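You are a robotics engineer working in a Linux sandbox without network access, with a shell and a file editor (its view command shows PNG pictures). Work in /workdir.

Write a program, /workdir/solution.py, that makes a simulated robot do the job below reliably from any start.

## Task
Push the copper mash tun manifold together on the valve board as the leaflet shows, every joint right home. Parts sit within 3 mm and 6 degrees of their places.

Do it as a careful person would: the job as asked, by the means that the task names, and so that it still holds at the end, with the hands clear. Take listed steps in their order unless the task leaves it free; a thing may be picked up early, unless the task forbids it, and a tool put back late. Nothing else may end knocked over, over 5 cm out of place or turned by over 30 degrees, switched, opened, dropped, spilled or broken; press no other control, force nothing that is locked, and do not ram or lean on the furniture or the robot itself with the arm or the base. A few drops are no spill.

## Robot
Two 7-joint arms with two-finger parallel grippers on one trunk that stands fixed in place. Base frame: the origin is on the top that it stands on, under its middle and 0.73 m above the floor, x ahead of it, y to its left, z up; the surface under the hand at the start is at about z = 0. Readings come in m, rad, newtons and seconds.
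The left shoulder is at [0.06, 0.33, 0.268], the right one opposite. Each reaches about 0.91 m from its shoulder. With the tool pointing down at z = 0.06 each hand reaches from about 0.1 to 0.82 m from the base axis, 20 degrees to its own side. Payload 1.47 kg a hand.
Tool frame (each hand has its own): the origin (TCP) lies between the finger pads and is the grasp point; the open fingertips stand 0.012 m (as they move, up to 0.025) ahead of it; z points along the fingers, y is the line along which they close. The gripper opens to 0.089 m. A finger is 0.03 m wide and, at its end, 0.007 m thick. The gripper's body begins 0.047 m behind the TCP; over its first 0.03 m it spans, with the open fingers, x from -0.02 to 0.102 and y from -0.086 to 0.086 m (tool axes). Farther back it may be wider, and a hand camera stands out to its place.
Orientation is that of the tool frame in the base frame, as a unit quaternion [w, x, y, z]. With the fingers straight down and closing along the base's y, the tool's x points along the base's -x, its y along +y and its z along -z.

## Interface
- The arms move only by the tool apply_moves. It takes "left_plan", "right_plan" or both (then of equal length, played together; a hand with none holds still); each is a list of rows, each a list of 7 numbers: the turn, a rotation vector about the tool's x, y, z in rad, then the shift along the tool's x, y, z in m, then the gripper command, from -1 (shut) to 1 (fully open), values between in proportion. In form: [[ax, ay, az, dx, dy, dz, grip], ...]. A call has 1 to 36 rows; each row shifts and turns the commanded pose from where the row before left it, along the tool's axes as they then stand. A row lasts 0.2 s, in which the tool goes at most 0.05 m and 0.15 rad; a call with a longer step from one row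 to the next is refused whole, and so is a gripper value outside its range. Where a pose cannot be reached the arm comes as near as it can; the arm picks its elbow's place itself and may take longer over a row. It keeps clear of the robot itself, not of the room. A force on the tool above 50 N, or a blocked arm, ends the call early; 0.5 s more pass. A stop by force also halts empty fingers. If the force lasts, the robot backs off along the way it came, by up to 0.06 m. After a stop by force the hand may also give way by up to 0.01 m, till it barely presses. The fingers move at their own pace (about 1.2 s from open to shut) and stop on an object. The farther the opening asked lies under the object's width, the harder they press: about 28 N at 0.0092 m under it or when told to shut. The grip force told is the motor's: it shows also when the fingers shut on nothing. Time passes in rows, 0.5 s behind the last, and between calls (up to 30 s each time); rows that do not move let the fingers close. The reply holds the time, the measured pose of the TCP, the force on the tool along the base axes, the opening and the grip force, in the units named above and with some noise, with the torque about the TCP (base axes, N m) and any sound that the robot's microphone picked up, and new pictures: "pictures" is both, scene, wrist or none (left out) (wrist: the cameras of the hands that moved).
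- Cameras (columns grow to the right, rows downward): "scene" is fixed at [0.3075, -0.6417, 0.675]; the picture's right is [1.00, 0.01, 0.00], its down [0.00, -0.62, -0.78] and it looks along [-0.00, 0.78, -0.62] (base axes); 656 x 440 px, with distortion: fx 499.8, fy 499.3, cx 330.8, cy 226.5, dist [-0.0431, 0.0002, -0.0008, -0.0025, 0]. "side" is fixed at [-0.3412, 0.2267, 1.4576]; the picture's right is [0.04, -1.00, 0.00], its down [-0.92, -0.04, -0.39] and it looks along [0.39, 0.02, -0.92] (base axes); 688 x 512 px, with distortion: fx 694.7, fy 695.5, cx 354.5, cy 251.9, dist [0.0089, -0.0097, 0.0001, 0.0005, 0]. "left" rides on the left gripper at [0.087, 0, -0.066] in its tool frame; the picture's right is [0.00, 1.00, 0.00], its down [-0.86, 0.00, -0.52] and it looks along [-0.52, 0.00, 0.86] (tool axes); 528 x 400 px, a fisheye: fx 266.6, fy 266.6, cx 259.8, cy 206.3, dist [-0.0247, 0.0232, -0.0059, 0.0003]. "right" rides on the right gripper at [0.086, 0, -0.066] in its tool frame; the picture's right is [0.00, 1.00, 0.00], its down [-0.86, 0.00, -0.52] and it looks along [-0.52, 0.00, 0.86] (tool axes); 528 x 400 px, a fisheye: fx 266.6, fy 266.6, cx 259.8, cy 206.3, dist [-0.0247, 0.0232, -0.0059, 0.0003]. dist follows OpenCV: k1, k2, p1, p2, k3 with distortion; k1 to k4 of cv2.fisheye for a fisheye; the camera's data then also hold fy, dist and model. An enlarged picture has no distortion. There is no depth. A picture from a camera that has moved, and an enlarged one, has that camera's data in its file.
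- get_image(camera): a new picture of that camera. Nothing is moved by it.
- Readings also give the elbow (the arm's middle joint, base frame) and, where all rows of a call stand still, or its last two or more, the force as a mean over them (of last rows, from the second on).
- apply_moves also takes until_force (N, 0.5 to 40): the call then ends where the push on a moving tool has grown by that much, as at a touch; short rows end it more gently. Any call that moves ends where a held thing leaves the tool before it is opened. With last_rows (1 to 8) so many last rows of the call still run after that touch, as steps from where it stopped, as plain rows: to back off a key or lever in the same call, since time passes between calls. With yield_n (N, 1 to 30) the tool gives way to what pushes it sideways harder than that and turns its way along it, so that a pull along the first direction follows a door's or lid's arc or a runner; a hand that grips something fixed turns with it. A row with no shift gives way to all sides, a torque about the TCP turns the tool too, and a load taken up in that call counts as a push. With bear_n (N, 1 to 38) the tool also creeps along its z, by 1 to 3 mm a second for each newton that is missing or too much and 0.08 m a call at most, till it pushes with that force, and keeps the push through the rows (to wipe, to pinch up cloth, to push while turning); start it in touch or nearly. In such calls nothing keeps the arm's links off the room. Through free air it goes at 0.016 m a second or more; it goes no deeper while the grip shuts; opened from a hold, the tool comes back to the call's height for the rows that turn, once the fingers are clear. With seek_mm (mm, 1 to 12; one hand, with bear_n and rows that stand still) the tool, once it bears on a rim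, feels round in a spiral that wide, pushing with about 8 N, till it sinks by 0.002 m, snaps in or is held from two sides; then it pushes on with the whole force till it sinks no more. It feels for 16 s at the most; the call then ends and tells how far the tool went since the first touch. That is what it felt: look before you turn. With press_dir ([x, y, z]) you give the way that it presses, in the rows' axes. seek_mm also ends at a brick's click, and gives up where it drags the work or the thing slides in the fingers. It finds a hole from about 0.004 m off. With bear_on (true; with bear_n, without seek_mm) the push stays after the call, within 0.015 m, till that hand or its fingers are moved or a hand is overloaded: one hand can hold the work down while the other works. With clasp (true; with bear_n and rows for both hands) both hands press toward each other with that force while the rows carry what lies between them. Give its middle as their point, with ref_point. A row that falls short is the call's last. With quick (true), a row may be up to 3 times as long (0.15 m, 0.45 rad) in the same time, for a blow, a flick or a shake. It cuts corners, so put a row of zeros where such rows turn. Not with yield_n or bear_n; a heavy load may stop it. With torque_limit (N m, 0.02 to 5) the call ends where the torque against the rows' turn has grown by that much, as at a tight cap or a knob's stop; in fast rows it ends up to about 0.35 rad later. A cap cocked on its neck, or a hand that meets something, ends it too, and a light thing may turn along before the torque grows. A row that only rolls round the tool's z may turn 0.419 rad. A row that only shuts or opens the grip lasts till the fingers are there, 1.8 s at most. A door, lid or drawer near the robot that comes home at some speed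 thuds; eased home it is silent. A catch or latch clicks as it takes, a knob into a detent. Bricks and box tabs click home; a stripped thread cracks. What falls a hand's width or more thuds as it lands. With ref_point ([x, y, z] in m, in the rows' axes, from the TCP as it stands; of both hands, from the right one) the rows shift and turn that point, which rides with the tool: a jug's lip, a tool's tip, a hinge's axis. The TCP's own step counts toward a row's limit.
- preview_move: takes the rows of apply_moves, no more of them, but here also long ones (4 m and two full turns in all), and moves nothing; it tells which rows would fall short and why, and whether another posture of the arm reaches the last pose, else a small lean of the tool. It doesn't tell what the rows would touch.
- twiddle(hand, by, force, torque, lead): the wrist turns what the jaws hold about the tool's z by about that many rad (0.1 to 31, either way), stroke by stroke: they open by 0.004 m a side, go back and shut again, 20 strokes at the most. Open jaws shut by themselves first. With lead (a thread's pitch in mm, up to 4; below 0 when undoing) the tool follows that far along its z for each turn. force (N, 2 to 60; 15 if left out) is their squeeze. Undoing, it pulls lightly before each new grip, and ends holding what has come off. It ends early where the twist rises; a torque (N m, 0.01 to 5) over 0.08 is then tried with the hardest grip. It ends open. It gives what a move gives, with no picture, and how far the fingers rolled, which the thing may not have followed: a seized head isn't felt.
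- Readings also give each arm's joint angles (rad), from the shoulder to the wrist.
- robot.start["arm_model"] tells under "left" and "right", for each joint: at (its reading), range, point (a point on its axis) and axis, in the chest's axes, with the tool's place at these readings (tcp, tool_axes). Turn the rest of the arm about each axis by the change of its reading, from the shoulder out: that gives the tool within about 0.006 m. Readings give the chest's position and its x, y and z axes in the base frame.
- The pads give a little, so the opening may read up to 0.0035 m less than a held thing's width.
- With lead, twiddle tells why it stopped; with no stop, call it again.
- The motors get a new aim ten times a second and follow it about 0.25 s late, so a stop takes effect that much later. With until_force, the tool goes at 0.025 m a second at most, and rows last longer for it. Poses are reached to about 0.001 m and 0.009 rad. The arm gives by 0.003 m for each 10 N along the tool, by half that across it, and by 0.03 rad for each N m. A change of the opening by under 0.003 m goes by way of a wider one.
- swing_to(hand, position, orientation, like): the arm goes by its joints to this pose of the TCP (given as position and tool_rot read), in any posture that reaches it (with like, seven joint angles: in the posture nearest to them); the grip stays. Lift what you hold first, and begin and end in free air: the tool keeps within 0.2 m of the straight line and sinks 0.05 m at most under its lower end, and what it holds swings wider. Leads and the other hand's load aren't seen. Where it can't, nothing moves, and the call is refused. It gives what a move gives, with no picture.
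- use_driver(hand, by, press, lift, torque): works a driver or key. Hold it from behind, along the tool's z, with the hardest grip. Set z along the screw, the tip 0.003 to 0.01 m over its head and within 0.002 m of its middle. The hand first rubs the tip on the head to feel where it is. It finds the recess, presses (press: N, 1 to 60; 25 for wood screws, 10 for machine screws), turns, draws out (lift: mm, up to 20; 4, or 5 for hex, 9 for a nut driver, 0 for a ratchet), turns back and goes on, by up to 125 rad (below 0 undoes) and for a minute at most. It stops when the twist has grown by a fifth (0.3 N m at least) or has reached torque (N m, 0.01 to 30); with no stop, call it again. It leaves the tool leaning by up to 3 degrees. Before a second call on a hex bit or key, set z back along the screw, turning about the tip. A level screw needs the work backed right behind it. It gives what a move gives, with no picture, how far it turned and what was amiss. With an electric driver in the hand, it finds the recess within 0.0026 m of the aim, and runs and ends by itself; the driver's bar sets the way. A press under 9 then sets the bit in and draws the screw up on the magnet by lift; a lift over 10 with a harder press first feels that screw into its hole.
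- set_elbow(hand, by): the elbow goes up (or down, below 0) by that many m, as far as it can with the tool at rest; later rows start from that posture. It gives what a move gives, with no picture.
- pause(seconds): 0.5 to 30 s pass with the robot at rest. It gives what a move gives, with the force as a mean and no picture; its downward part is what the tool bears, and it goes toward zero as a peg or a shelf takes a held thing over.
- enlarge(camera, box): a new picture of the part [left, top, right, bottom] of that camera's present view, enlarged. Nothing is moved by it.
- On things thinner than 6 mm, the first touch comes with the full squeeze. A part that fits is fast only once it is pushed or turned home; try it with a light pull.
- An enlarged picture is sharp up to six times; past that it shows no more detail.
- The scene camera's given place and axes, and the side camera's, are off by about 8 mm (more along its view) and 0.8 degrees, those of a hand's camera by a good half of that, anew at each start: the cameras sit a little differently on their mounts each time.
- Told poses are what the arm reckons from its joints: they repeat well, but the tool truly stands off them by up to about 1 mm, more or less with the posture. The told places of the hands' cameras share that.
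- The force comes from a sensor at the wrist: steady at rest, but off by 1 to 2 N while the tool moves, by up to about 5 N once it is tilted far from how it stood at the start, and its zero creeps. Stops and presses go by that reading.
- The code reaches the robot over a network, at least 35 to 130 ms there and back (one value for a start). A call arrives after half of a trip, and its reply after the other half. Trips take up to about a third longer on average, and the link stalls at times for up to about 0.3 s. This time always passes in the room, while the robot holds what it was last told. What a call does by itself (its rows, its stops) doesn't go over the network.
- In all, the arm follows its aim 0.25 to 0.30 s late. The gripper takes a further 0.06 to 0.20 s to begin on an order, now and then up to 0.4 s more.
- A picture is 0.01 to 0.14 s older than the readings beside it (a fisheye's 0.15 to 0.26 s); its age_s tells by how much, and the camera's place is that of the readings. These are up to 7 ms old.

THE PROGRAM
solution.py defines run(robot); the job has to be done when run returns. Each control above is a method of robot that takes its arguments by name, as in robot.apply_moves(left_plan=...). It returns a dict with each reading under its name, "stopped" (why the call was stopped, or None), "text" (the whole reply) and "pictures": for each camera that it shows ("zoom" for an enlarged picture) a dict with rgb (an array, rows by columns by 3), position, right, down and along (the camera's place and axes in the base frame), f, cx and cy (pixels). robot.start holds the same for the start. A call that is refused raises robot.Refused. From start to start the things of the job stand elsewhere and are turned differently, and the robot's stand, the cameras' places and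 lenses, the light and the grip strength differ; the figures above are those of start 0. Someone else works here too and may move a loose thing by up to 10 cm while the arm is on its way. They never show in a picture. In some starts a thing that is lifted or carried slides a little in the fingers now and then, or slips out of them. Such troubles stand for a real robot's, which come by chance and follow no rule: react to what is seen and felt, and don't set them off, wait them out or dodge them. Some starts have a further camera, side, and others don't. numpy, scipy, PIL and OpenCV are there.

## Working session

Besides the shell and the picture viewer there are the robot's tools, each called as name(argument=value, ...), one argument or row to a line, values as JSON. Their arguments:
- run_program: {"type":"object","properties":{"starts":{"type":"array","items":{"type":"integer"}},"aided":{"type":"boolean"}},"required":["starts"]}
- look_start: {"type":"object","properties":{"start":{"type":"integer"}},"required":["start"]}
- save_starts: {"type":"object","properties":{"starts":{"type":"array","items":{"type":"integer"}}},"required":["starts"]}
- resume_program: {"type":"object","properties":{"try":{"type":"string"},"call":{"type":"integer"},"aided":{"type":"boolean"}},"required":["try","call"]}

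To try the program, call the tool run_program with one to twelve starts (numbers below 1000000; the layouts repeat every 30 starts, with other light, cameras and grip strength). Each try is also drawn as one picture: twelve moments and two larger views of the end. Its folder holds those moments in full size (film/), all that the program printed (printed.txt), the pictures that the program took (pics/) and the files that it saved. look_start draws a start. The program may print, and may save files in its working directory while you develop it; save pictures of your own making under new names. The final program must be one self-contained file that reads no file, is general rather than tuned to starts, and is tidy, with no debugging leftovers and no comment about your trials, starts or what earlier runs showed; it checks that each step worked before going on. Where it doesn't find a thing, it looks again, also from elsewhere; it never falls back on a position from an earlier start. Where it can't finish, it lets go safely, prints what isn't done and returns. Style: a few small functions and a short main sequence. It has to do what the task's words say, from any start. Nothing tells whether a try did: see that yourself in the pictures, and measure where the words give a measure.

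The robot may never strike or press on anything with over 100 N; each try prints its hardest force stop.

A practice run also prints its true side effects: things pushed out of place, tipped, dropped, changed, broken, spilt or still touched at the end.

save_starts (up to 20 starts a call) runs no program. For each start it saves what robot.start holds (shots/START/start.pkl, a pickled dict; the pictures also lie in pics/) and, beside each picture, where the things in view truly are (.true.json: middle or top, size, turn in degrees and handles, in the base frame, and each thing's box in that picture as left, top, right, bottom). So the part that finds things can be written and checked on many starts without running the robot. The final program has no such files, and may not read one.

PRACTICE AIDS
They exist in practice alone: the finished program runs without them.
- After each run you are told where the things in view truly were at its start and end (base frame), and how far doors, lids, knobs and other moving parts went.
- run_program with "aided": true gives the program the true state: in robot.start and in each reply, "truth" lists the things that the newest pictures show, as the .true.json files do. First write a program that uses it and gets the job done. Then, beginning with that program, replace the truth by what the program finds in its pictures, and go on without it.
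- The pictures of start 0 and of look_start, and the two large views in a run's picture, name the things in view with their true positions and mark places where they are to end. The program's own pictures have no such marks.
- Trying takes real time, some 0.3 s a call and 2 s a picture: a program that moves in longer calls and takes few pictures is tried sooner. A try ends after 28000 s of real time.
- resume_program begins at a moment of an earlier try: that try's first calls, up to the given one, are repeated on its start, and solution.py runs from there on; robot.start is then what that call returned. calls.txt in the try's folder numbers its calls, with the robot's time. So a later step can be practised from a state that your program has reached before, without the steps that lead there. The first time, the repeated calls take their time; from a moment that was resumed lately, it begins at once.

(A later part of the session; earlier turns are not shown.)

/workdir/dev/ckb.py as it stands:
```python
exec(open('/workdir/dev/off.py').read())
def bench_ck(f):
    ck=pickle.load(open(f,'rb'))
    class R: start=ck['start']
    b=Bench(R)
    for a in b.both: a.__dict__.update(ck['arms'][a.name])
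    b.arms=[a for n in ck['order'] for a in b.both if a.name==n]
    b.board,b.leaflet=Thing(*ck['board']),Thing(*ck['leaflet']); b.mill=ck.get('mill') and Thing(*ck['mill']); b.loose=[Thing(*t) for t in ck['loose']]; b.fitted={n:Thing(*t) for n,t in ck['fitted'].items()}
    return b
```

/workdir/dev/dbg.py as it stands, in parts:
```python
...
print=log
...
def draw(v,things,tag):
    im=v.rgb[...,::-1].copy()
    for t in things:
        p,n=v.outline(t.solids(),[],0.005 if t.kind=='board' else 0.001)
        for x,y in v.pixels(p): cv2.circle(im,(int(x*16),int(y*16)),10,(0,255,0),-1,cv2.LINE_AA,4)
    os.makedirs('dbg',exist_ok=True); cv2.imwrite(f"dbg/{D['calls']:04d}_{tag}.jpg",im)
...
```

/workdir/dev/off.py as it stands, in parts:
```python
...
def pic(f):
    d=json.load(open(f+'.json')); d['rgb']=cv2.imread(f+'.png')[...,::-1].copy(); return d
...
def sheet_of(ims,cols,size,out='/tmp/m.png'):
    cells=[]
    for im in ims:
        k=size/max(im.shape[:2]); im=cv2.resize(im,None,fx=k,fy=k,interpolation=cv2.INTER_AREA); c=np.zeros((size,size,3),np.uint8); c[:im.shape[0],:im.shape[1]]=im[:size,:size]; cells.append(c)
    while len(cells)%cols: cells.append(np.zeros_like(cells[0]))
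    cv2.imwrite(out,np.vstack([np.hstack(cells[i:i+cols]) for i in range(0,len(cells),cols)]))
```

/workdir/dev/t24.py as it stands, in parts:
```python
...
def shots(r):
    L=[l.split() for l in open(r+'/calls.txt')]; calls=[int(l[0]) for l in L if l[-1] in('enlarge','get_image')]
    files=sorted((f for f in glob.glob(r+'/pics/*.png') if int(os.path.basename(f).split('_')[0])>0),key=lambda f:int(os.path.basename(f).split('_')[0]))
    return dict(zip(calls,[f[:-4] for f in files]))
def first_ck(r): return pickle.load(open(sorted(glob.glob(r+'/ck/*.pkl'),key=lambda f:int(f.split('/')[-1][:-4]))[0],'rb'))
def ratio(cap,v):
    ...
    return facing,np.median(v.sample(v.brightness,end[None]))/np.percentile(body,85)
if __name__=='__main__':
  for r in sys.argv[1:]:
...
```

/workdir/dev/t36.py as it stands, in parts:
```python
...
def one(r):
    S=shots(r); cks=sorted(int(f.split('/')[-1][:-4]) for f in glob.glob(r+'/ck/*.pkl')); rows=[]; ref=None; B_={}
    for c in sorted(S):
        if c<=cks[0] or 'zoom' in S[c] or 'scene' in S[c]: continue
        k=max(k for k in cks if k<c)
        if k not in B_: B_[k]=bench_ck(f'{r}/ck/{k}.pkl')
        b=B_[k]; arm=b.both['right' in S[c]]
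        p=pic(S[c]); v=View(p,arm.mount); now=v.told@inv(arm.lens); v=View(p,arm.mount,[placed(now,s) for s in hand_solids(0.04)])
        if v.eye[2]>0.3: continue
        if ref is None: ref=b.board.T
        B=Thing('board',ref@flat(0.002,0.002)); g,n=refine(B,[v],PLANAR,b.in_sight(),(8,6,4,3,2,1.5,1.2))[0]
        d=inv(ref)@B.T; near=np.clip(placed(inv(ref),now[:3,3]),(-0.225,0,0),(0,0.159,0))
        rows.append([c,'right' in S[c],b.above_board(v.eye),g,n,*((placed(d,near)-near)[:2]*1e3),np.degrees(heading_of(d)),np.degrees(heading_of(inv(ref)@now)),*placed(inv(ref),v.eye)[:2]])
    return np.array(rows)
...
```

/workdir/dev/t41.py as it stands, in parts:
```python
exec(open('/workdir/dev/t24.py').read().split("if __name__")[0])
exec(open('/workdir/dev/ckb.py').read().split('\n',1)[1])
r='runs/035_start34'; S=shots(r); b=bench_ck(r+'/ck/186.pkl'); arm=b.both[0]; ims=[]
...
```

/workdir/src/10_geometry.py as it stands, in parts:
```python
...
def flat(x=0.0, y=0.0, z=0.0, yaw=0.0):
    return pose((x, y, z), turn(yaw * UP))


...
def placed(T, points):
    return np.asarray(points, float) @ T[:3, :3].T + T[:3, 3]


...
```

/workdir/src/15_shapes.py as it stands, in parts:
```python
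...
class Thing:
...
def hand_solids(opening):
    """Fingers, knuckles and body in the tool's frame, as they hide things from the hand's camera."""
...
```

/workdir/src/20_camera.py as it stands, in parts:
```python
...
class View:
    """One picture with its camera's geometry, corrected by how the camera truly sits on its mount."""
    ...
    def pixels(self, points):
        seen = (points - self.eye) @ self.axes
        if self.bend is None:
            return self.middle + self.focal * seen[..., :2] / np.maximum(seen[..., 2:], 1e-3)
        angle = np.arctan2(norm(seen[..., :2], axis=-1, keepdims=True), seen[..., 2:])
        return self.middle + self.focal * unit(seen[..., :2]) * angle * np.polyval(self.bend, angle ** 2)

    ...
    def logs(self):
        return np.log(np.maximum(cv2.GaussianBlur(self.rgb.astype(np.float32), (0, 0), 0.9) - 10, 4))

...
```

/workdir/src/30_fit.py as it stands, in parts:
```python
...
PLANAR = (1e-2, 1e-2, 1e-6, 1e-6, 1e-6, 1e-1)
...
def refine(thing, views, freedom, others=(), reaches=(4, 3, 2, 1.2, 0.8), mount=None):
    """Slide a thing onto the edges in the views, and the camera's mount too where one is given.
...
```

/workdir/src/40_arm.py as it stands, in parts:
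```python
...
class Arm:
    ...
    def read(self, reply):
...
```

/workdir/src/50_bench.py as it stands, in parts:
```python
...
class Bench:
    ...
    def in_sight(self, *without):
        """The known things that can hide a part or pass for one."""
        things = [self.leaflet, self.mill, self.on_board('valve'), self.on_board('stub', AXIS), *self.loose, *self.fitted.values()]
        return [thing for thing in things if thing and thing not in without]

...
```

View /tmp/m.png

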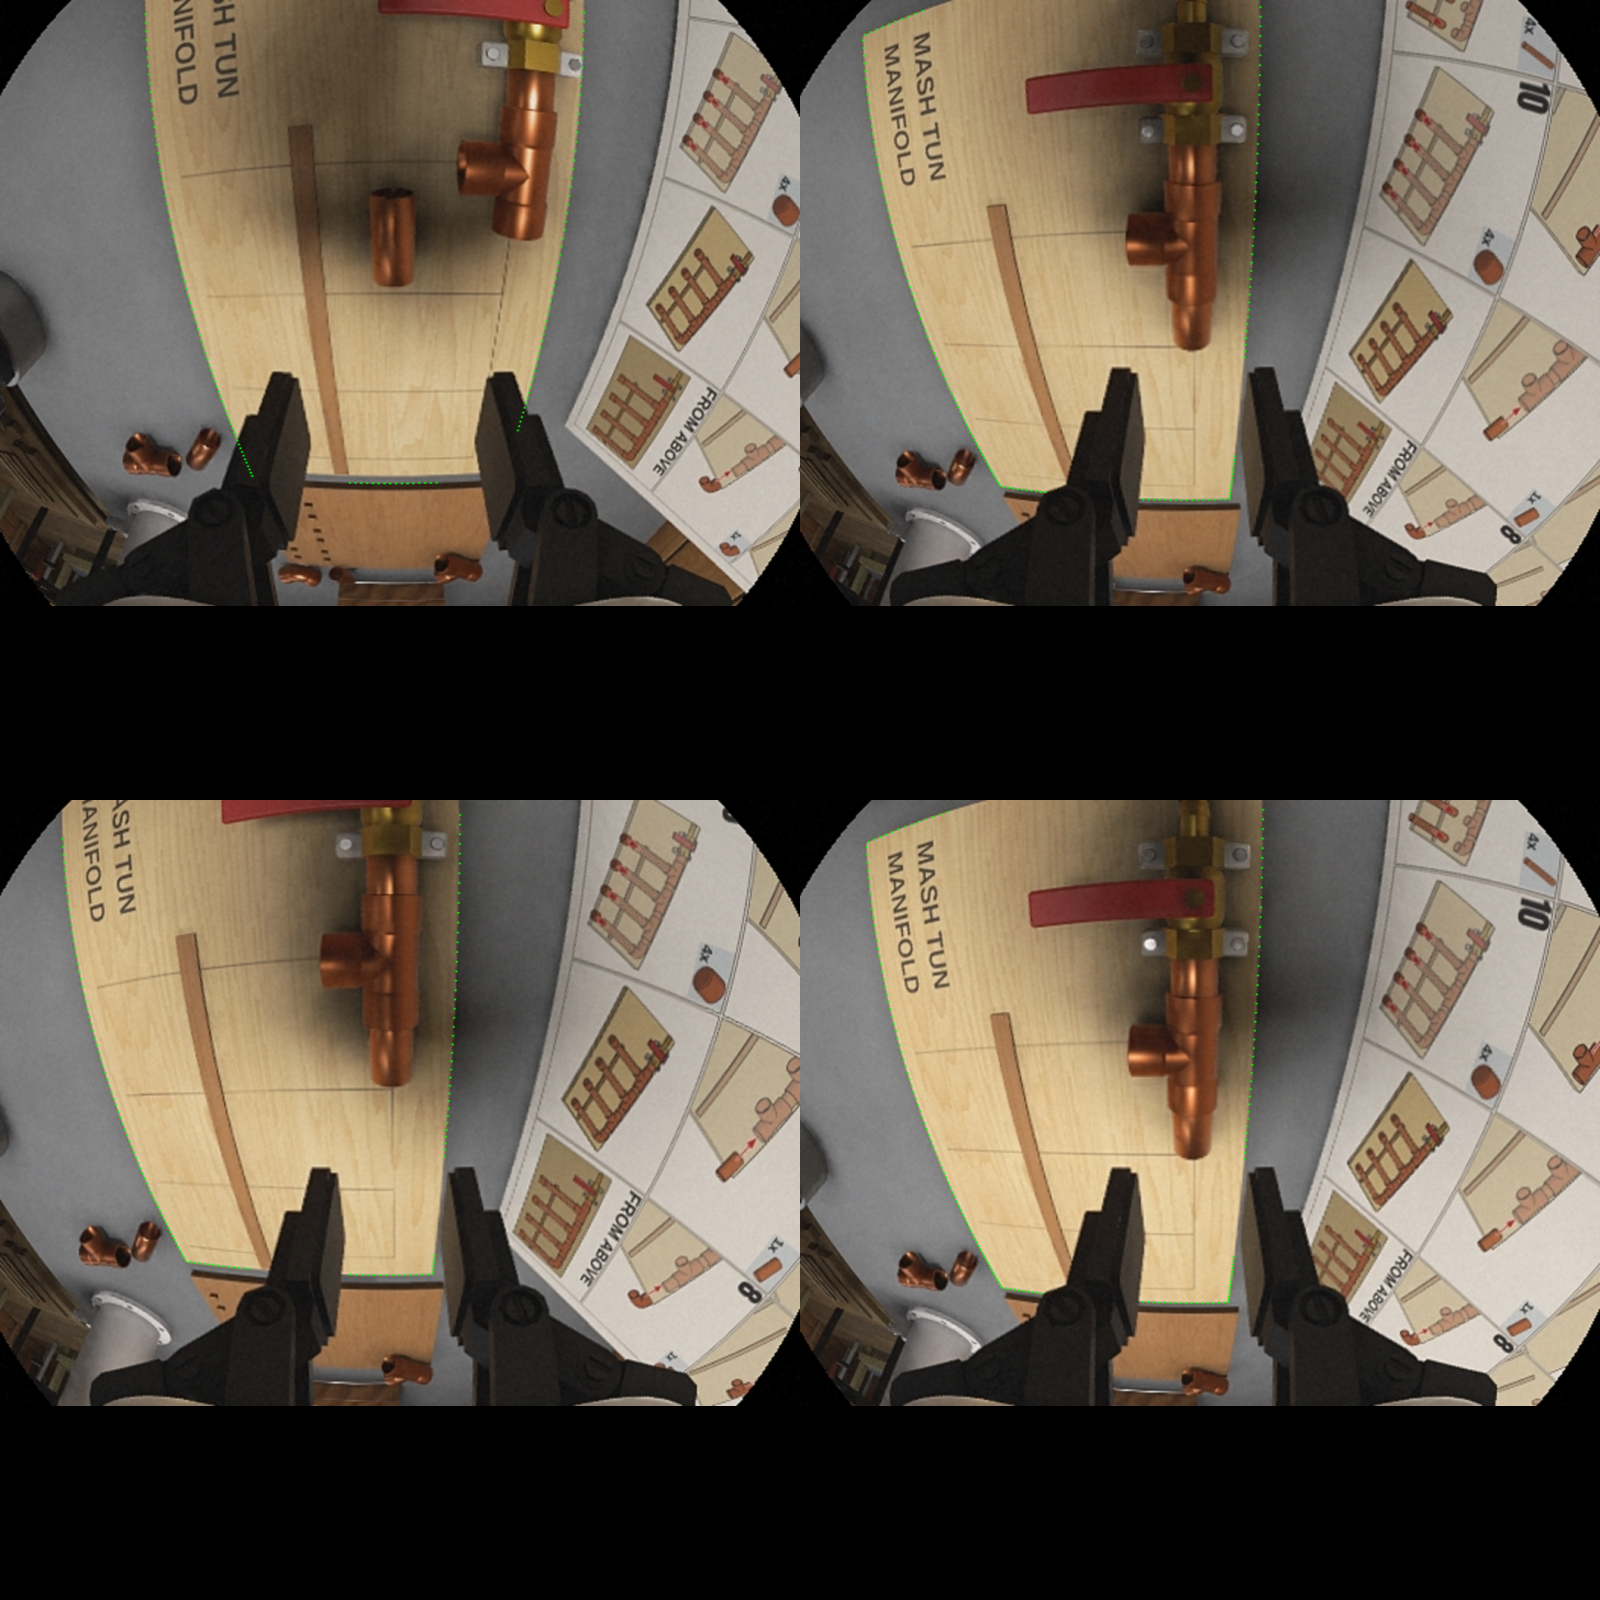

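```bash
cd /workdir && cp -r src src_bak6 && cat > dev/t42.py <<'E'
exec(open('/workdir/dev/t24.py').read().split("if __name__")[0])
exec(open('/workdir/dev/ckb.py').read().split('\n',1)[1])
from multiprocessing import Pool
MODE=sys.argv[1]
def edges(self, points, normals, reach, copper):
        count = int(max(2, reach * self.focal / norm(points.mean(0) - self.eye))) + 4
        offsets = np.arange(-count, count + 1.0)
        spots = (self.pixels(points)[:, None] + normals[:, None] * offsets[:, None]).astype(np.float32)
        col=self.redness if MODE in('old','red') else self.logs[...,1]-self.logs[...,2] if MODE=='yel' else self.logs[...,0]-self.logs[...,2]
        light, red = (cv2.remap(image, spots, None, cv2.INTER_LINEAR, borderMode=cv2.BORDER_REPLICATE) for image in (self.brightness, col))
        dimming = (light[:, 2:-4] - light[:, 4:-2]) / (light[:, :-6] + light[:, 6:] + 20)
        paling = np.clip((red[:, :-6] - red[:, 6:] - 0.03) / 0.1, 0, None)
        score = dimming if MODE=='old' else np.tanh(0.6 * paling)*dimming
        near = 1 - 0.5 * (offsets[4:-4] / offsets[-4]) ** 2
        rows, best = np.arange(len(score)), np.argmax(np.cbrt(score[:, 1:-1]) * near, 1) + 1
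        before, top, after = (dimming[rows, best + i] for i in (-1, 0, 1))
        fine = np.clip(0.5 * (after - before) / np.maximum(2 * top - before - after, 1e-6), -1, 1)
        return spots[rows, best + 3] + normals * fine[:, None], np.clip(score[rows,best] / (0.06 if MODE=='old' else 0.04), 0, 1)
if MODE!='src': View.edges=edges
def one(r):
    S=shots(r); cks=sorted(int(f.split('/')[-1][:-4]) for f in glob.glob(r+'/ck/*.pkl')); rows=[]; ref=None; B_={}
    for c in sorted(S):
        if c<=cks[0] or 'zoom' in S[c] or 'scene' in S[c]: continue
        k=max(k for k in cks if k<c)
        if k not in B_: B_[k]=bench_ck(f'{r}/ck/{k}.pkl')
        b=B_[k]; arm=b.both['right' in S[c]]
        p=pic(S[c]); v=View(p,arm.mount); now=v.told@inv(arm.lens); v=View(p,arm.mount,[placed(now,s) for s in hand_solids(0.04)])
        if v.eye[2]>0.3: continue
        if ref is None: ref=b.board.T
        near=np.clip(placed(inv(ref),now[:3,3]),(-0.225,0,0),(0,0.159,0)); row=[c,'right' in S[c]]
        for dx in (0,-0.004,0.004):
            B=Thing('board',ref@flat(dx,dx/2)); g,n=refine(B,[v],PLANAR,b.in_sight(),(8,6,4,3,2,1.5,1.2))[0]
            d=inv(ref)@B.T; row+=[g,n,*((placed(d,near)-near)[:2]*1e3)]
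        rows.append(row)
    return np.array(rows)
if __name__=='__main__':
    rs=sorted(glob.glob('runs/035_*')); R=Pool(2).map(one,rs); pickle.dump(dict(zip(rs,R)),open(f'/tmp/t42{MODE}.pkl','wb'))
    for r,A in zip(rs,R):
        E=A[:,2:].reshape(len(A),3,4); e=E[...,2:]-np.median(E[:,0,2:],0); bad=abs(e).max(2)>2.5
        print(r[-7:],len(A),'share min/med',(E[:,0,0]/E[:,0,1]).min().round(2),np.median(E[:,0,0]/E[:,0,1]).round(2),'med',np.median(E[:,0,2:],0).round(2),'sd',e[:,0][~bad[:,0]].std(0).round(2),'bad',bad.sum(0),[(int(A[i,0]),*e[i,:,0].round(0).astype(int).tolist()) for i in np.where(bad.any(1))[0]][:5])
E
for m in old red yel warm; do echo $m; python3 dev/t42.py $m; done
```

```text
old
start11 121 share min/med 0.84 0.97 med [-0.01  0.08] sd [0.49 0.46] bad [ 0 16 14] [(132, 0, -1, 4), (627, 0, -4, 4), (861, 0, -4, 4), (893, 0, -4, 4), (959, -1, -6, -1)]
start12 90 share min/med 0.89 0.98 med [ 0.06 -0.11] sd [0.43 0.23] bad [0 7 4] [(462, 0, -4, 0), (706, 0, -4, 4), (710, 0, -4, 0), (760, 0, 0, 4), (826, -1, -15, -1)]
start13 87 share min/med 0.93 0.99 med [0.28 0.09] sd [0.39 0.28] bad [0 7 1] [(421, 0, -9, 0), (807, 0, -10, 0), (1065, 0, -7, 0), (1069, 0, -12, 0), (1147, 0, -6, 0)]
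start14 67 share min/med 0.86 0.99 med [ 0.04 -0.02] sd [0.46 0.31] bad [0 1 1] [(225, 0, -15, 0), (638, 0, 0, 4)]
start15 79 share min/med 0.89 0.99 med [0.27 0.3 ] sd [0.41 0.28] bad [0 0 0] []
start17 82 share min/med 0.87 0.99 med [ 0.1  -0.04] sd [0.36 0.35] bad [1 4 1] [(1096, 0, -4, 4), (1176, -1, -11, -1), (1230, -11, -11, 0), (1307, 0, -12, 0)]
start18 96 share min/med 0.85 0.98 med [ 0.11 -0.04] sd [0.43 0.4 ] bad [0 9 3] [(196, 0, -13, 0), (643, 0, 0, 4), (676, 0, -14, 0), (874, 0, -4, 4), (965, 0, -15, 0)]
start19 106 share min/med 0.86 0.99 med [ 0.02 -0.1 ] sd [0.44 0.35] bad [ 0 10  5] [(222, 0, -11, 0), (629, 0, -4, 4), (633, 0, -4, 4), (723, 0, 0, 12), (888, 0, -4, 4)]
start33 97 share min/med 0.91 0.98 med [-0.08 -0.04] sd [0.39 0.45] bad [0 2 3] [(581, 0, -4, 4), (768, 0, 0, 4), (1200, 0, -5, 4)]
start34 121 share min/med 0.92 0.99 med [0.19 0.08] sd [0.31 0.25] bad [ 1 18  3] [(196, -11, -11, 0), (228, 0, -11, 0), (251, 0, -4, 0), (277, 0, -13, 0), (688, 0, -4, 0)]
start36 72 share min/med 0.86 0.98 med [0.06 0.03] sd [0.44 0.34] bad [0 4 6] [(129, -1, -1, 4), (157, -1, -1, 4), (237, 0, -1, 4), (303, -1, -1, 4), (343, 0, -8, 0)]
_start8 81 share min/med 0.88 0.99 med [0.22 0.08] sd [0.41 0.31] bad [0 3 4] [(135, 0, -4, 4), (564, 0, 0, 7), (743, 0, -4, 4), (1110, 0, -4, 4)]
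red
start11 121 share min/med 0.74 0.96 med [0.01 0.09] sd [0.49 0.45] bad [ 0  9 10] [(132, 0, -1, 4), (627, 0, -4, 4), (861, 0, -4, 4), (893, 0, -4, 4), (1009, 0, -4, 4)]
start12 90 share min/med 0.53 0.91 med [ 0.05 -0.12] sd [0.4  0.22] bad [0 4 3] [(462, 0, -4, 0), (706, 0, -4, 4), (710, 0, -4, 0), (760, 0, 0, 4), (1189, 0, -4, 4)]
start13 87 share min/med 0.79 0.98 med [0.24 0.1 ] sd [0.3  0.27] bad [1 4 4] [(227, 0, -10, 4), (1003, -6, -6, -6), (1143, 0, -4, 4), (1323, 0, -4, 4)]
start14 67 share min/med 0.78 0.97 med [ 0.03 -0.03] sd [0.46 0.31] bad [0 0 1] [(638, 0, 0, 4)]
start15 79 share min/med 0.81 0.99 med [0.26 0.31] sd [0.44 0.28] bad [0 1 0] [(1263, -2, -3, -1)]
start17 82 share min/med 0.85 0.99 med [ 0.09 -0.03] sd [0.36 0.35] bad [0 1 1] [(1096, 0, -4, 4)]
start18 96 share min/med 0.82 0.98 med [ 0.11 -0.04] sd [0.43 0.4 ] bad [0 1 3] [(643, 0, 0, 4), (874, 0, -4, 4), (1131, 0, 0, 4)]
start19 106 share min/med 0.85 0.99 med [ 0.02 -0.09] sd [0.44 0.35] bad [0 4 4] [(629, 0, -4, 4), (633, 0, -4, 4), (888, 0, -4, 4), (1082, 0, -4, 4)]
start33 97 share min/med 0.72 0.98 med [-0.09 -0.03] sd [0.39 0.45] bad [0 2 3] [(581, 0, -4, 4), (768, 0, 0, 4), (1200, 0, -5, 4)]
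start34 121 share min/med 0.9 0.99 med [0.23 0.08] sd [0.3  0.25] bad [ 0 11  2] [(251, 0, -4, 0), (688, 0, -4, 0), (714, 0, -4, 0), (774, 0, -4, 0), (798, 0, -4, 0)]
start36 72 share min/med 0.77 0.98 med [0.02 0.03] sd [0.49 0.34] bad [0 3 9] [(129, -1, -1, 4), (157, -1, -1, 4), (237, 0, -1, 4), (241, 0, -3, 4), (303, -1, -1, 4)]
_start8 81 share min/med 0.68 0.98 med [0.22 0.08] sd [0.54 0.31] bad [0 7 5] [(135, 0, -4, 4), (639, -2, -3, -2), (743, 0, -4, 4), (880, 0, -4, 4), (914, -2, -3, -2)]
yel
start11 121 share min/med 0.81 0.97 med [-0.    0.09] sd [0.5  0.46] bad [ 0 10 11] [(132, 0, -1, 4), (627, 0, -4, 4), (861, 0, -4, 4), (893, 0, -4, 4), (1009, 0, -4, 4)]
start12 90 share min/med 0.81 0.98 med [ 0.06 -0.09] sd [0.43 0.22] bad [0 4 3] [(462, 0, -4, 0), (706, 0, -4, 4), (710, 0, -4, 0), (760, 0, 0, 4), (1189, 0, -4, 4)]
start13 87 share min/med 0.8 0.99 med [0.26 0.1 ] sd [0.36 0.28] bad [0 3 2] [(227, 0, -15, 1), (1143, 0, -4, 4), (1323, 0, -4, 4)]
start14 67 share min/med 0.84 0.99 med [ 0.04 -0.02] sd [0.46 0.31] bad [0 0 1] [(638, 0, -1, 4)]
start15 79 share min/med 0.88 0.99 med [0.26 0.3 ] sd [0.4  0.28] bad [0 0 0] []
start17 82 share min/med 0.87 0.99 med [ 0.1  -0.04] sd [0.36 0.35] bad [0 1 1] [(1096, 0, -4, 4)]
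start18 96 share min/med 0.84 0.99 med [ 0.1  -0.04] sd [0.43 0.4 ] bad [0 1 3] [(643, 0, 0, 4), (874, 0, -4, 4), (1131, 0, 0, 4)]
start19 106 share min/med 0.89 0.99 med [ 0.02 -0.09] sd [0.44 0.35] bad [0 4 4] [(629, 0, -4, 4), (633, 0, -4, 4), (888, 0, -4, 4), (1082, 0, -4, 4)]
start33 97 share min/med 0.85 0.98 med [-0.09 -0.04] sd [0.37 0.45] bad [0 2 3] [(581, 0, -4, 4), (768, 0, 0, 4), (1200, 0, -5, 4)]
start34 121 share min/med 0.92 0.99 med [0.23 0.08] sd [0.31 0.25] bad [ 0 11  2] [(251, 0, -4, 0), (688, 0, -4, 0), (714, 0, -4, 0), (774, 0, -4, 0), (798, 0, -4, 0)]
start36 72 share min/med 0.78 0.98 med [0.12 0.03] sd [0.42 0.34] bad [1 1 7] [(129, -1, -1, 4), (157, -1, -1, 4), (237, 0, -2, 4), (241, 4, 3, 3), (303, -1, -1, 4)]
_start8 81 share min/med 0.68 0.99 med [0.22 0.08] sd [0.41 0.32] bad [1 5 6] [(135, 0, -4, 4), (564, 0, 0, 5), (743, 0, -4, 4), (880, -3, -3, -3), (981, 0, -4, 4)]
warm
start11 121 share min/med 0.81 0.97 med [0.   0.09] sd [0.5  0.46] bad [ 0 10 11] [(132, 0, -1, 4), (627, 0, -4, 4), (861, 0, -4, 4), (893, 0, -4, 4), (1009, 0, -4, 4)]
start12 90 share min/med 0.78 0.98 med [ 0.06 -0.09] sd [0.42 0.22] bad [0 4 3] [(462, 0, -4, 0), (706, 0, -4, 4), (710, 0, -4, 0), (760, 0, 0, 4), (1189, 0, -4, 4)]
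start13 87 share min/med 0.81 0.99 med [0.25 0.1 ] sd [0.33 0.28] bad [0 3 2] [(227, 0, -15, 1), (1143, 0, -4, 4), (1323, 0, -4, 4)]
start14 67 share min/med 0.83 0.99 med [ 0.04 -0.02] sd [0.46 0.31] bad [0 0 1] [(638, 0, 0, 4)]
start15 79 share min/med 0.86 0.99 med [0.26 0.3 ] sd [0.42 0.28] bad [0 0 0] []
start17 82 share min/med 0.87 0.99 med [ 0.1  -0.04] sd [0.36 0.35] bad [0 1 1] [(1096, 0, -4, 4)]
start18 96 share min/med 0.84 0.99 med [ 0.1  -0.03] sd [0.43 0.4 ] bad [0 1 3] [(643, 0, 0, 4), (874, 0, -4, 4), (1131, 0, 0, 4)]
start19 106 share min/med 0.89 0.99 med [ 0.02 -0.1 ] sd [0.44 0.35] bad [0 4 4] [(629, 0, -4, 4), (633, 0, -4, 4), (888, 0, -4, 4), (1082, 0, -4, 4)]
start33 97 share min/med 0.81 0.98 med [-0.09 -0.04] sd [0.38 0.45] bad [0 2 3] [(581, 0, -4, 4), (768, 0, 0, 4), (1200, 0, -5, 4)]
start34 121 share min/med 0.93 0.99 med [0.23 0.08] sd [0.31 0.25] bad [ 0 11  2] [(251, 0, -4, 0), (688, 0, -4, 0), (714, 0, -4, 0), (774, 0, -4, 0), (798, 0, -4, 0)]
start36 72 share min/med 0.77 0.98 med [0.12 0.03] sd [0.45 0.34] bad [3 3 8] [(129, -1, -1, 4), (157, -1, -1, 4), (237, 0, -2, 4), (241, 5, 4, 4), (303, -1, -1, 4)]
_start8 81 share min/med 0.68 0.99 med [0.22 0.08] sd [0.42 0.32] bad [1 5 6] [(135, 0, -4, 4), (564, 0, 0, 5), (743, 0, -4, 4), (880, -3, -4, -4), (981, 0, -4, 4)]
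```

```bash
cd /workdir && cat > dev/t43.py <<'E'
import sys; sys.argv=['x',sys.argv[1]]
exec(open('/workdir/dev/t42.py').read().split("def one")[0])
ims=[]
for s,c,dx in ((13,227,-0.004),(13,1003,0),(36,241,0),(8,880,0),(8,639,0),(15,1263,0)):
    r=f'runs/035_start{s}'; S=shots(r); cks=sorted(int(f.split('/')[-1][:-4]) for f in glob.glob(r+'/ck/*.pkl'))
    ref=bench_ck(f'{r}/ck/{cks[0]}.pkl').board.T; b=bench_ck(f'{r}/ck/{max(k for k in cks if k<c)}.pkl'); arm=b.both['right' in S[c]]
    p=pic(S[c]); v=View(p,arm.mount); now=v.told@inv(arm.lens); v=View(p,arm.mount,[placed(now,s) for s in hand_solids(0.04)])
    B=Thing('board',ref@flat(dx,dx/2)); g,n=refine(B,[v],PLANAR,b.in_sight(),(8,6,4,3,2,1.5,1.2))[0]
    print(s,c,(inv(ref)@B.T)[:2,3]*1e3,g,n,placed(inv(ref),v.eye)); ims.append(draw(v,[B],2))
sheet_of(ims,3,660)
E
python3 dev/t43.py yel
```

```text
13 227 [-14.967    0.2452] 0.6081662227680961 0.715 [0.0366 0.0015 0.2049]
13 1003 [1.6537 0.7425] 0.3702020561182091 0.43 [-0.1568  0.1608  0.2054]
36 241 [ 3.9572 -0.3419] 0.5875215052435039 0.675 [0.0374 0.0043 0.2018]
8 880 [-2.8839  0.1169] 0.27058213014344357 0.35000000000000003 [-0.09    0.1141  0.2059]
8 639 [0.046  0.3235] 0.24274721785190714 0.295 [-0.0793  0.1594  0.206 ]
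15 1263 [0.0093 0.7979] 0.38724464318418994 0.44 [-0.1604  0.1579  0.2073]
```

View /tmp/m.png

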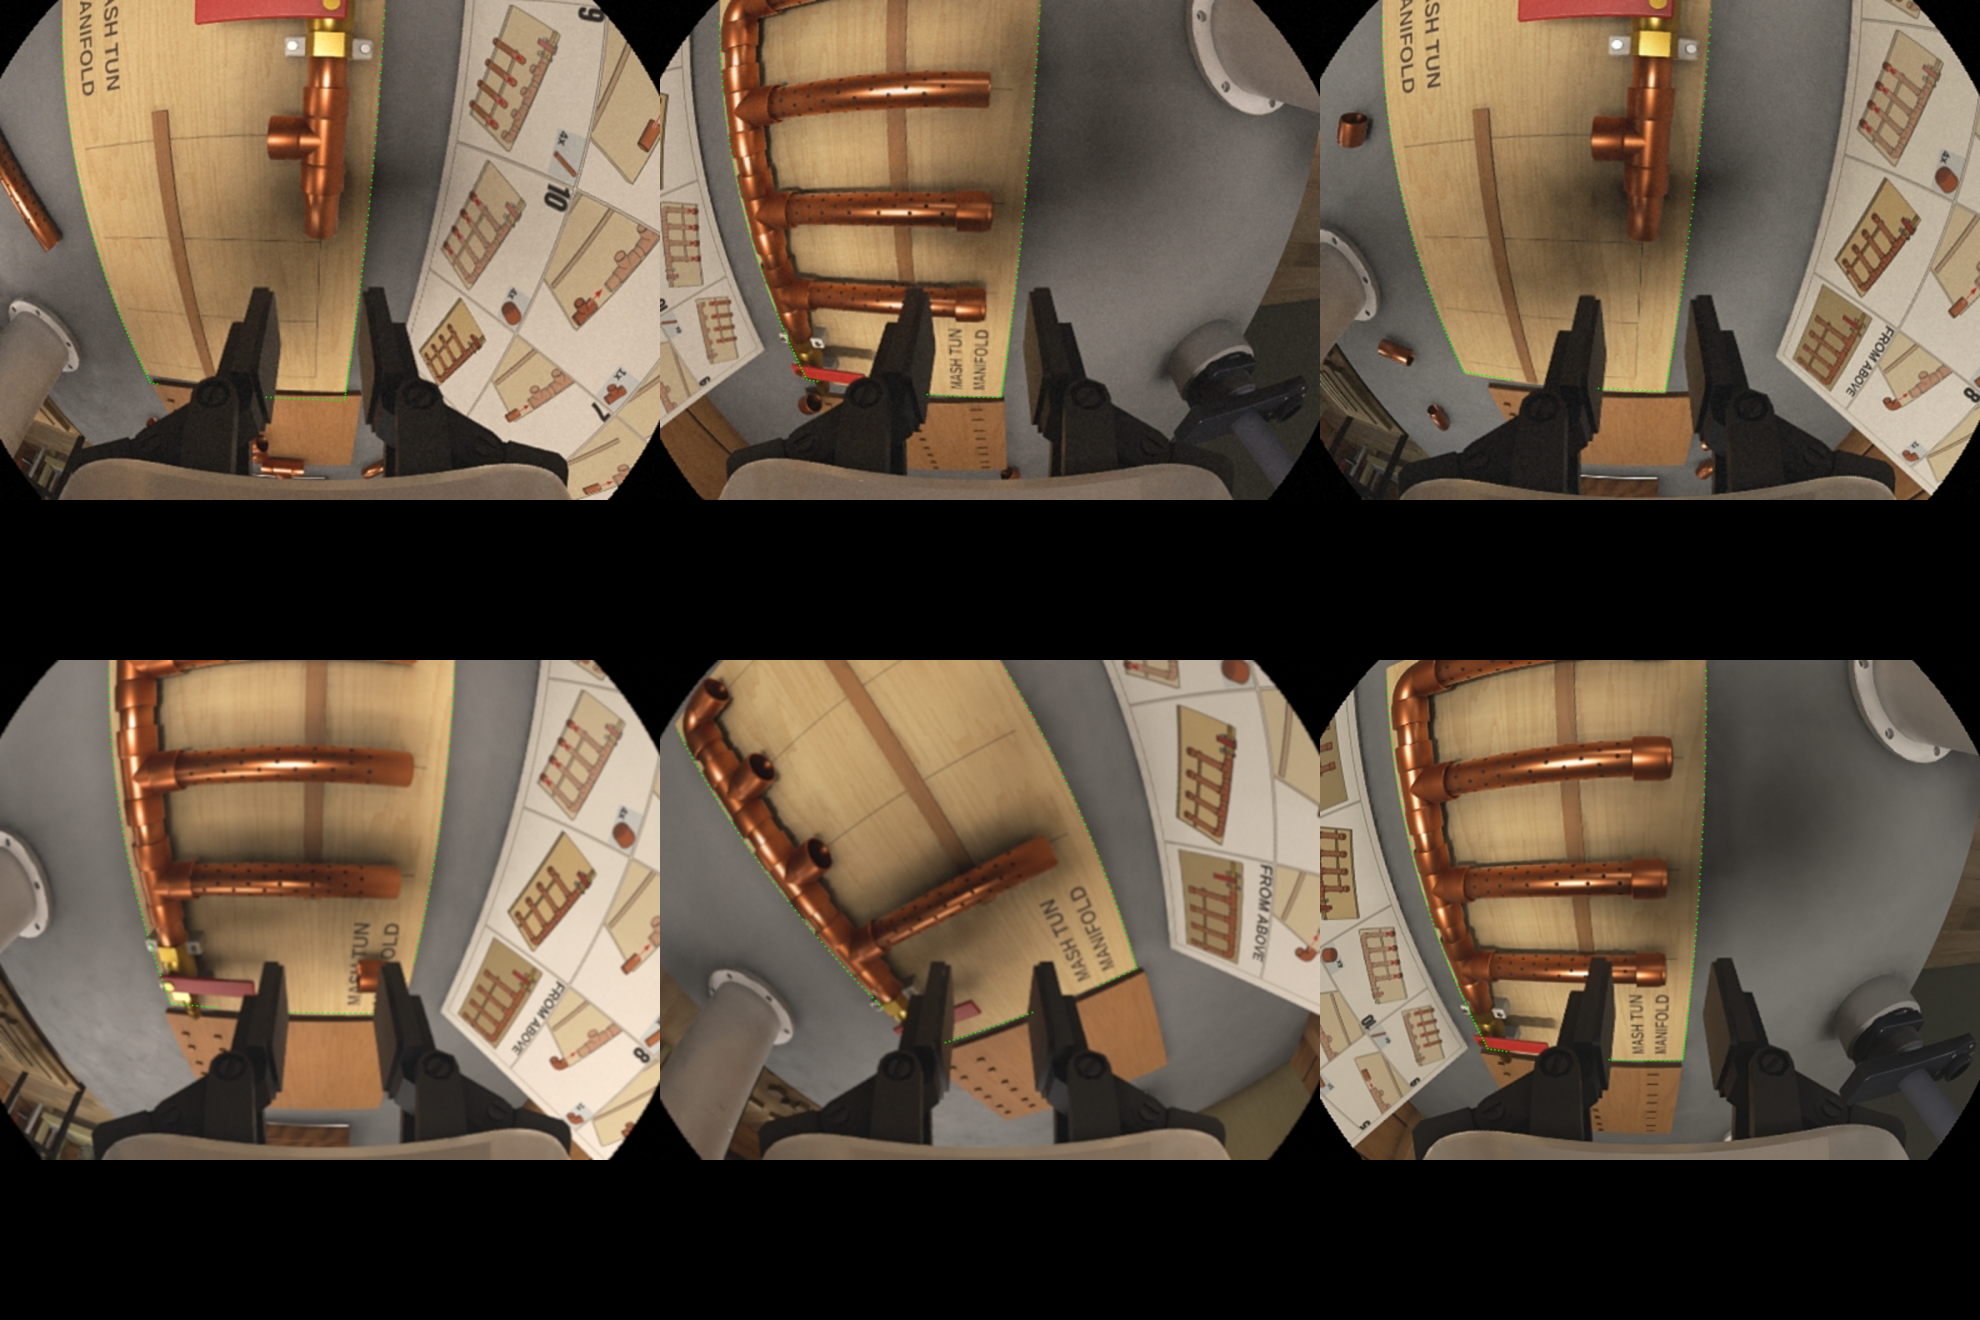

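```bash
cd /workdir && python3 - <<'E'
s=open('dev/t42.py').read()
s=s.replace("""        score = dimming if MODE=='old' else np.tanh(0.6 * paling)*dimming
""","""        score = dimming
        if MODE=='yel': score=dimming*np.clip((red[:,:-6]-np.median(red[:,0])+0.2)/0.1,0,1)
        if MODE=='lit': score=dimming*np.minimum(light[:,:-6]/(light[:,:1]+1),1)**4
        if MODE=='lit2': score=dimming*(light[:,1:-5]/(np.maximum.accumulate(light,1)[:,1:-5]+1))**6
""").replace("(0.06 if MODE=='old' else 0.04)","0.06")
s=s.replace("bad=abs(e).max(2)>2.5","bad=(abs(e).max(2)>2.5)&(abs(E[...,2]-[0,-4,4])>0.6)")
open('dev/t42.py','w').write(s)
E
for m in yel lit lit2; do echo $m; python3 dev/t42.py $m | cut -c1-220; done
```

```text
yel
start11 121 share min/med 0.84 0.97 med [-0.01  0.09] sd [0.49 0.46] bad [0 2 7] [(1285, 0, 0, 0), (1363, 0, 0, 0), (1367, 0, 0, 0), (1386, 0, 0, 0), (1390, 1, 1, 13)]
start12 90 share min/med 0.89 0.98 med [ 0.06 -0.11] sd [0.43 0.23] bad [0 0 0] []
start13 87 share min/med 0.93 0.99 med [0.28 0.09] sd [0.39 0.28] bad [0 0 1] [(1221, 0, 0, 0)]
start14 67 share min/med 0.86 0.99 med [ 0.04 -0.02] sd [0.46 0.31] bad [0 0 0] []
start15 79 share min/med 0.67 0.99 med [0.27 0.3 ] sd [0.41 0.28] bad [1 0 1] [(907, 11, 0, 0), (1255, 0, 0, 0)]
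start17 82 share min/med 0.87 0.99 med [ 0.1  -0.02] sd [0.36 1.1 ] bad [0 0 1] [(1198, 0, 0, 13)]
start18 96 share min/med 0.83 0.98 med [ 0.1  -0.04] sd [0.43 0.4 ] bad [0 0 7] [(1232, 1, 1, 1), (1260, 0, 0, 12), (1288, 0, 0, 13), (1296, 0, 0, 0), (1300, 0, 0, 1)]
start19 106 share min/med 0.91 0.99 med [ 0.02 -0.09] sd [0.44 1.02] bad [1 0 2] [(1265, 0, 0, 12), (1331, 1, 0, 0), (1335, 0, 0, 15)]
start33 97 share min/med 0.63 0.98 med [-0.08 -0.04] sd [0.38 0.45] bad [2 1 9] [(1200, 0, -5, 4), (1289, 0, 0, 0), (1293, 4, 1, 11), (1317, 15, 0, 0), (1467, 0, 0, 0)]
start34 121 share min/med 0.92 0.99 med [0.23 0.08] sd [0.31 0.25] bad [0 1 0] [(1470, 0, 8, 0)]
start36 72 share min/med 0.86 0.98 med [0.06 0.04] sd [0.44 0.34] bad [0 0 0] []
_start8 81 share min/med 0.88 0.99 med [0.22 0.08] sd [0.41 0.32] bad [0 0 1] [(564, 0, 0, 7)]
lit
start11 121 share min/med 0.84 0.97 med [-0.01  0.09] sd [0.49 0.46] bad [0 1 1] [(1367, 0, 0, 0), (1478, 0, 0, 1)]
start12 90 share min/med 0.88 0.98 med [ 0.06 -0.11] sd [0.43 0.23] bad [0 0 0] []
start13 87 share min/med 0.93 0.99 med [0.28 0.09] sd [0.39 0.28] bad [0 0 0] []
start14 67 share min/med 0.86 0.99 med [ 0.03 -0.02] sd [0.46 0.31] bad [0 0 0] []
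start15 79 share min/med 0.89 0.99 med [0.27 0.3 ] sd [0.41 0.28] bad [0 0 0] []
start17 82 share min/med 0.85 0.99 med [ 0.11 -0.04] sd [0.36 0.35] bad [0 0 0] []
start18 96 share min/med 0.85 0.98 med [ 0.1  -0.04] sd [0.43 0.4 ] bad [0 0 0] []
start19 106 share min/med 0.86 0.99 med [ 0.02 -0.1 ] sd [0.44 0.35] bad [0 0 0] []
start33 97 share min/med 0.91 0.98 med [-0.08 -0.04] sd [0.39 0.45] bad [0 1 0] [(1200, 0, -5, 4)]
start34 121 share min/med 0.92 0.99 med [0.23 0.08] sd [0.3  0.25] bad [0 0 0] []
start36 72 share min/med 0.86 0.98 med [0.06 0.03] sd [0.44 0.34] bad [0 0 0] []
_start8 81 share min/med 0.87 0.99 med [0.22 0.08] sd [0.41 0.31] bad [0 0 1] [(564, 0, 0, 7)]
lit2
start11 121 share min/med 0.84 0.96 med [-0.01  0.09] sd [0.49 0.46] bad [0 1 1] [(1367, 0, 0, 0), (1478, 0, 0, 1)]
start12 90 share min/med 0.86 0.98 med [ 0.06 -0.1 ] sd [0.43 0.23] bad [0 0 0] []
start13 87 share min/med 0.92 0.99 med [0.28 0.09] sd [0.39 0.28] bad [0 0 0] []
start14 67 share min/med 0.85 0.98 med [ 0.04 -0.02] sd [0.46 0.31] bad [0 0 0] []
start15 79 share min/med 0.88 0.99 med [0.26 0.3 ] sd [0.41 0.28] bad [0 0 0] []
start17 82 share min/med 0.84 0.99 med [ 0.1  -0.04] sd [0.36 0.35] bad [0 0 0] []
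start18 96 share min/med 0.84 0.98 med [ 0.11 -0.04] sd [0.43 0.4 ] bad [0 0 0] []
start19 106 share min/med 0.85 0.99 med [ 0.02 -0.1 ] sd [0.44 0.35] bad [0 0 0] []
start33 97 share min/med 0.91 0.98 med [-0.08 -0.03] sd [0.39 0.45] bad [0 1 0] [(1200, 0, -5, 4)]
start34 121 share min/med 0.91 0.99 med [0.23 0.08] sd [0.3  0.25] bad [0 0 0] []
start36 72 share min/med 0.85 0.98 med [0.07 0.03] sd [0.44 0.34] bad [0 0 0] []
_start8 81 share min/med 0.85 0.99 med [0.22 0.08] sd [0.41 0.32] bad [0 0 1] [(564, 0, 0, 7)]
```

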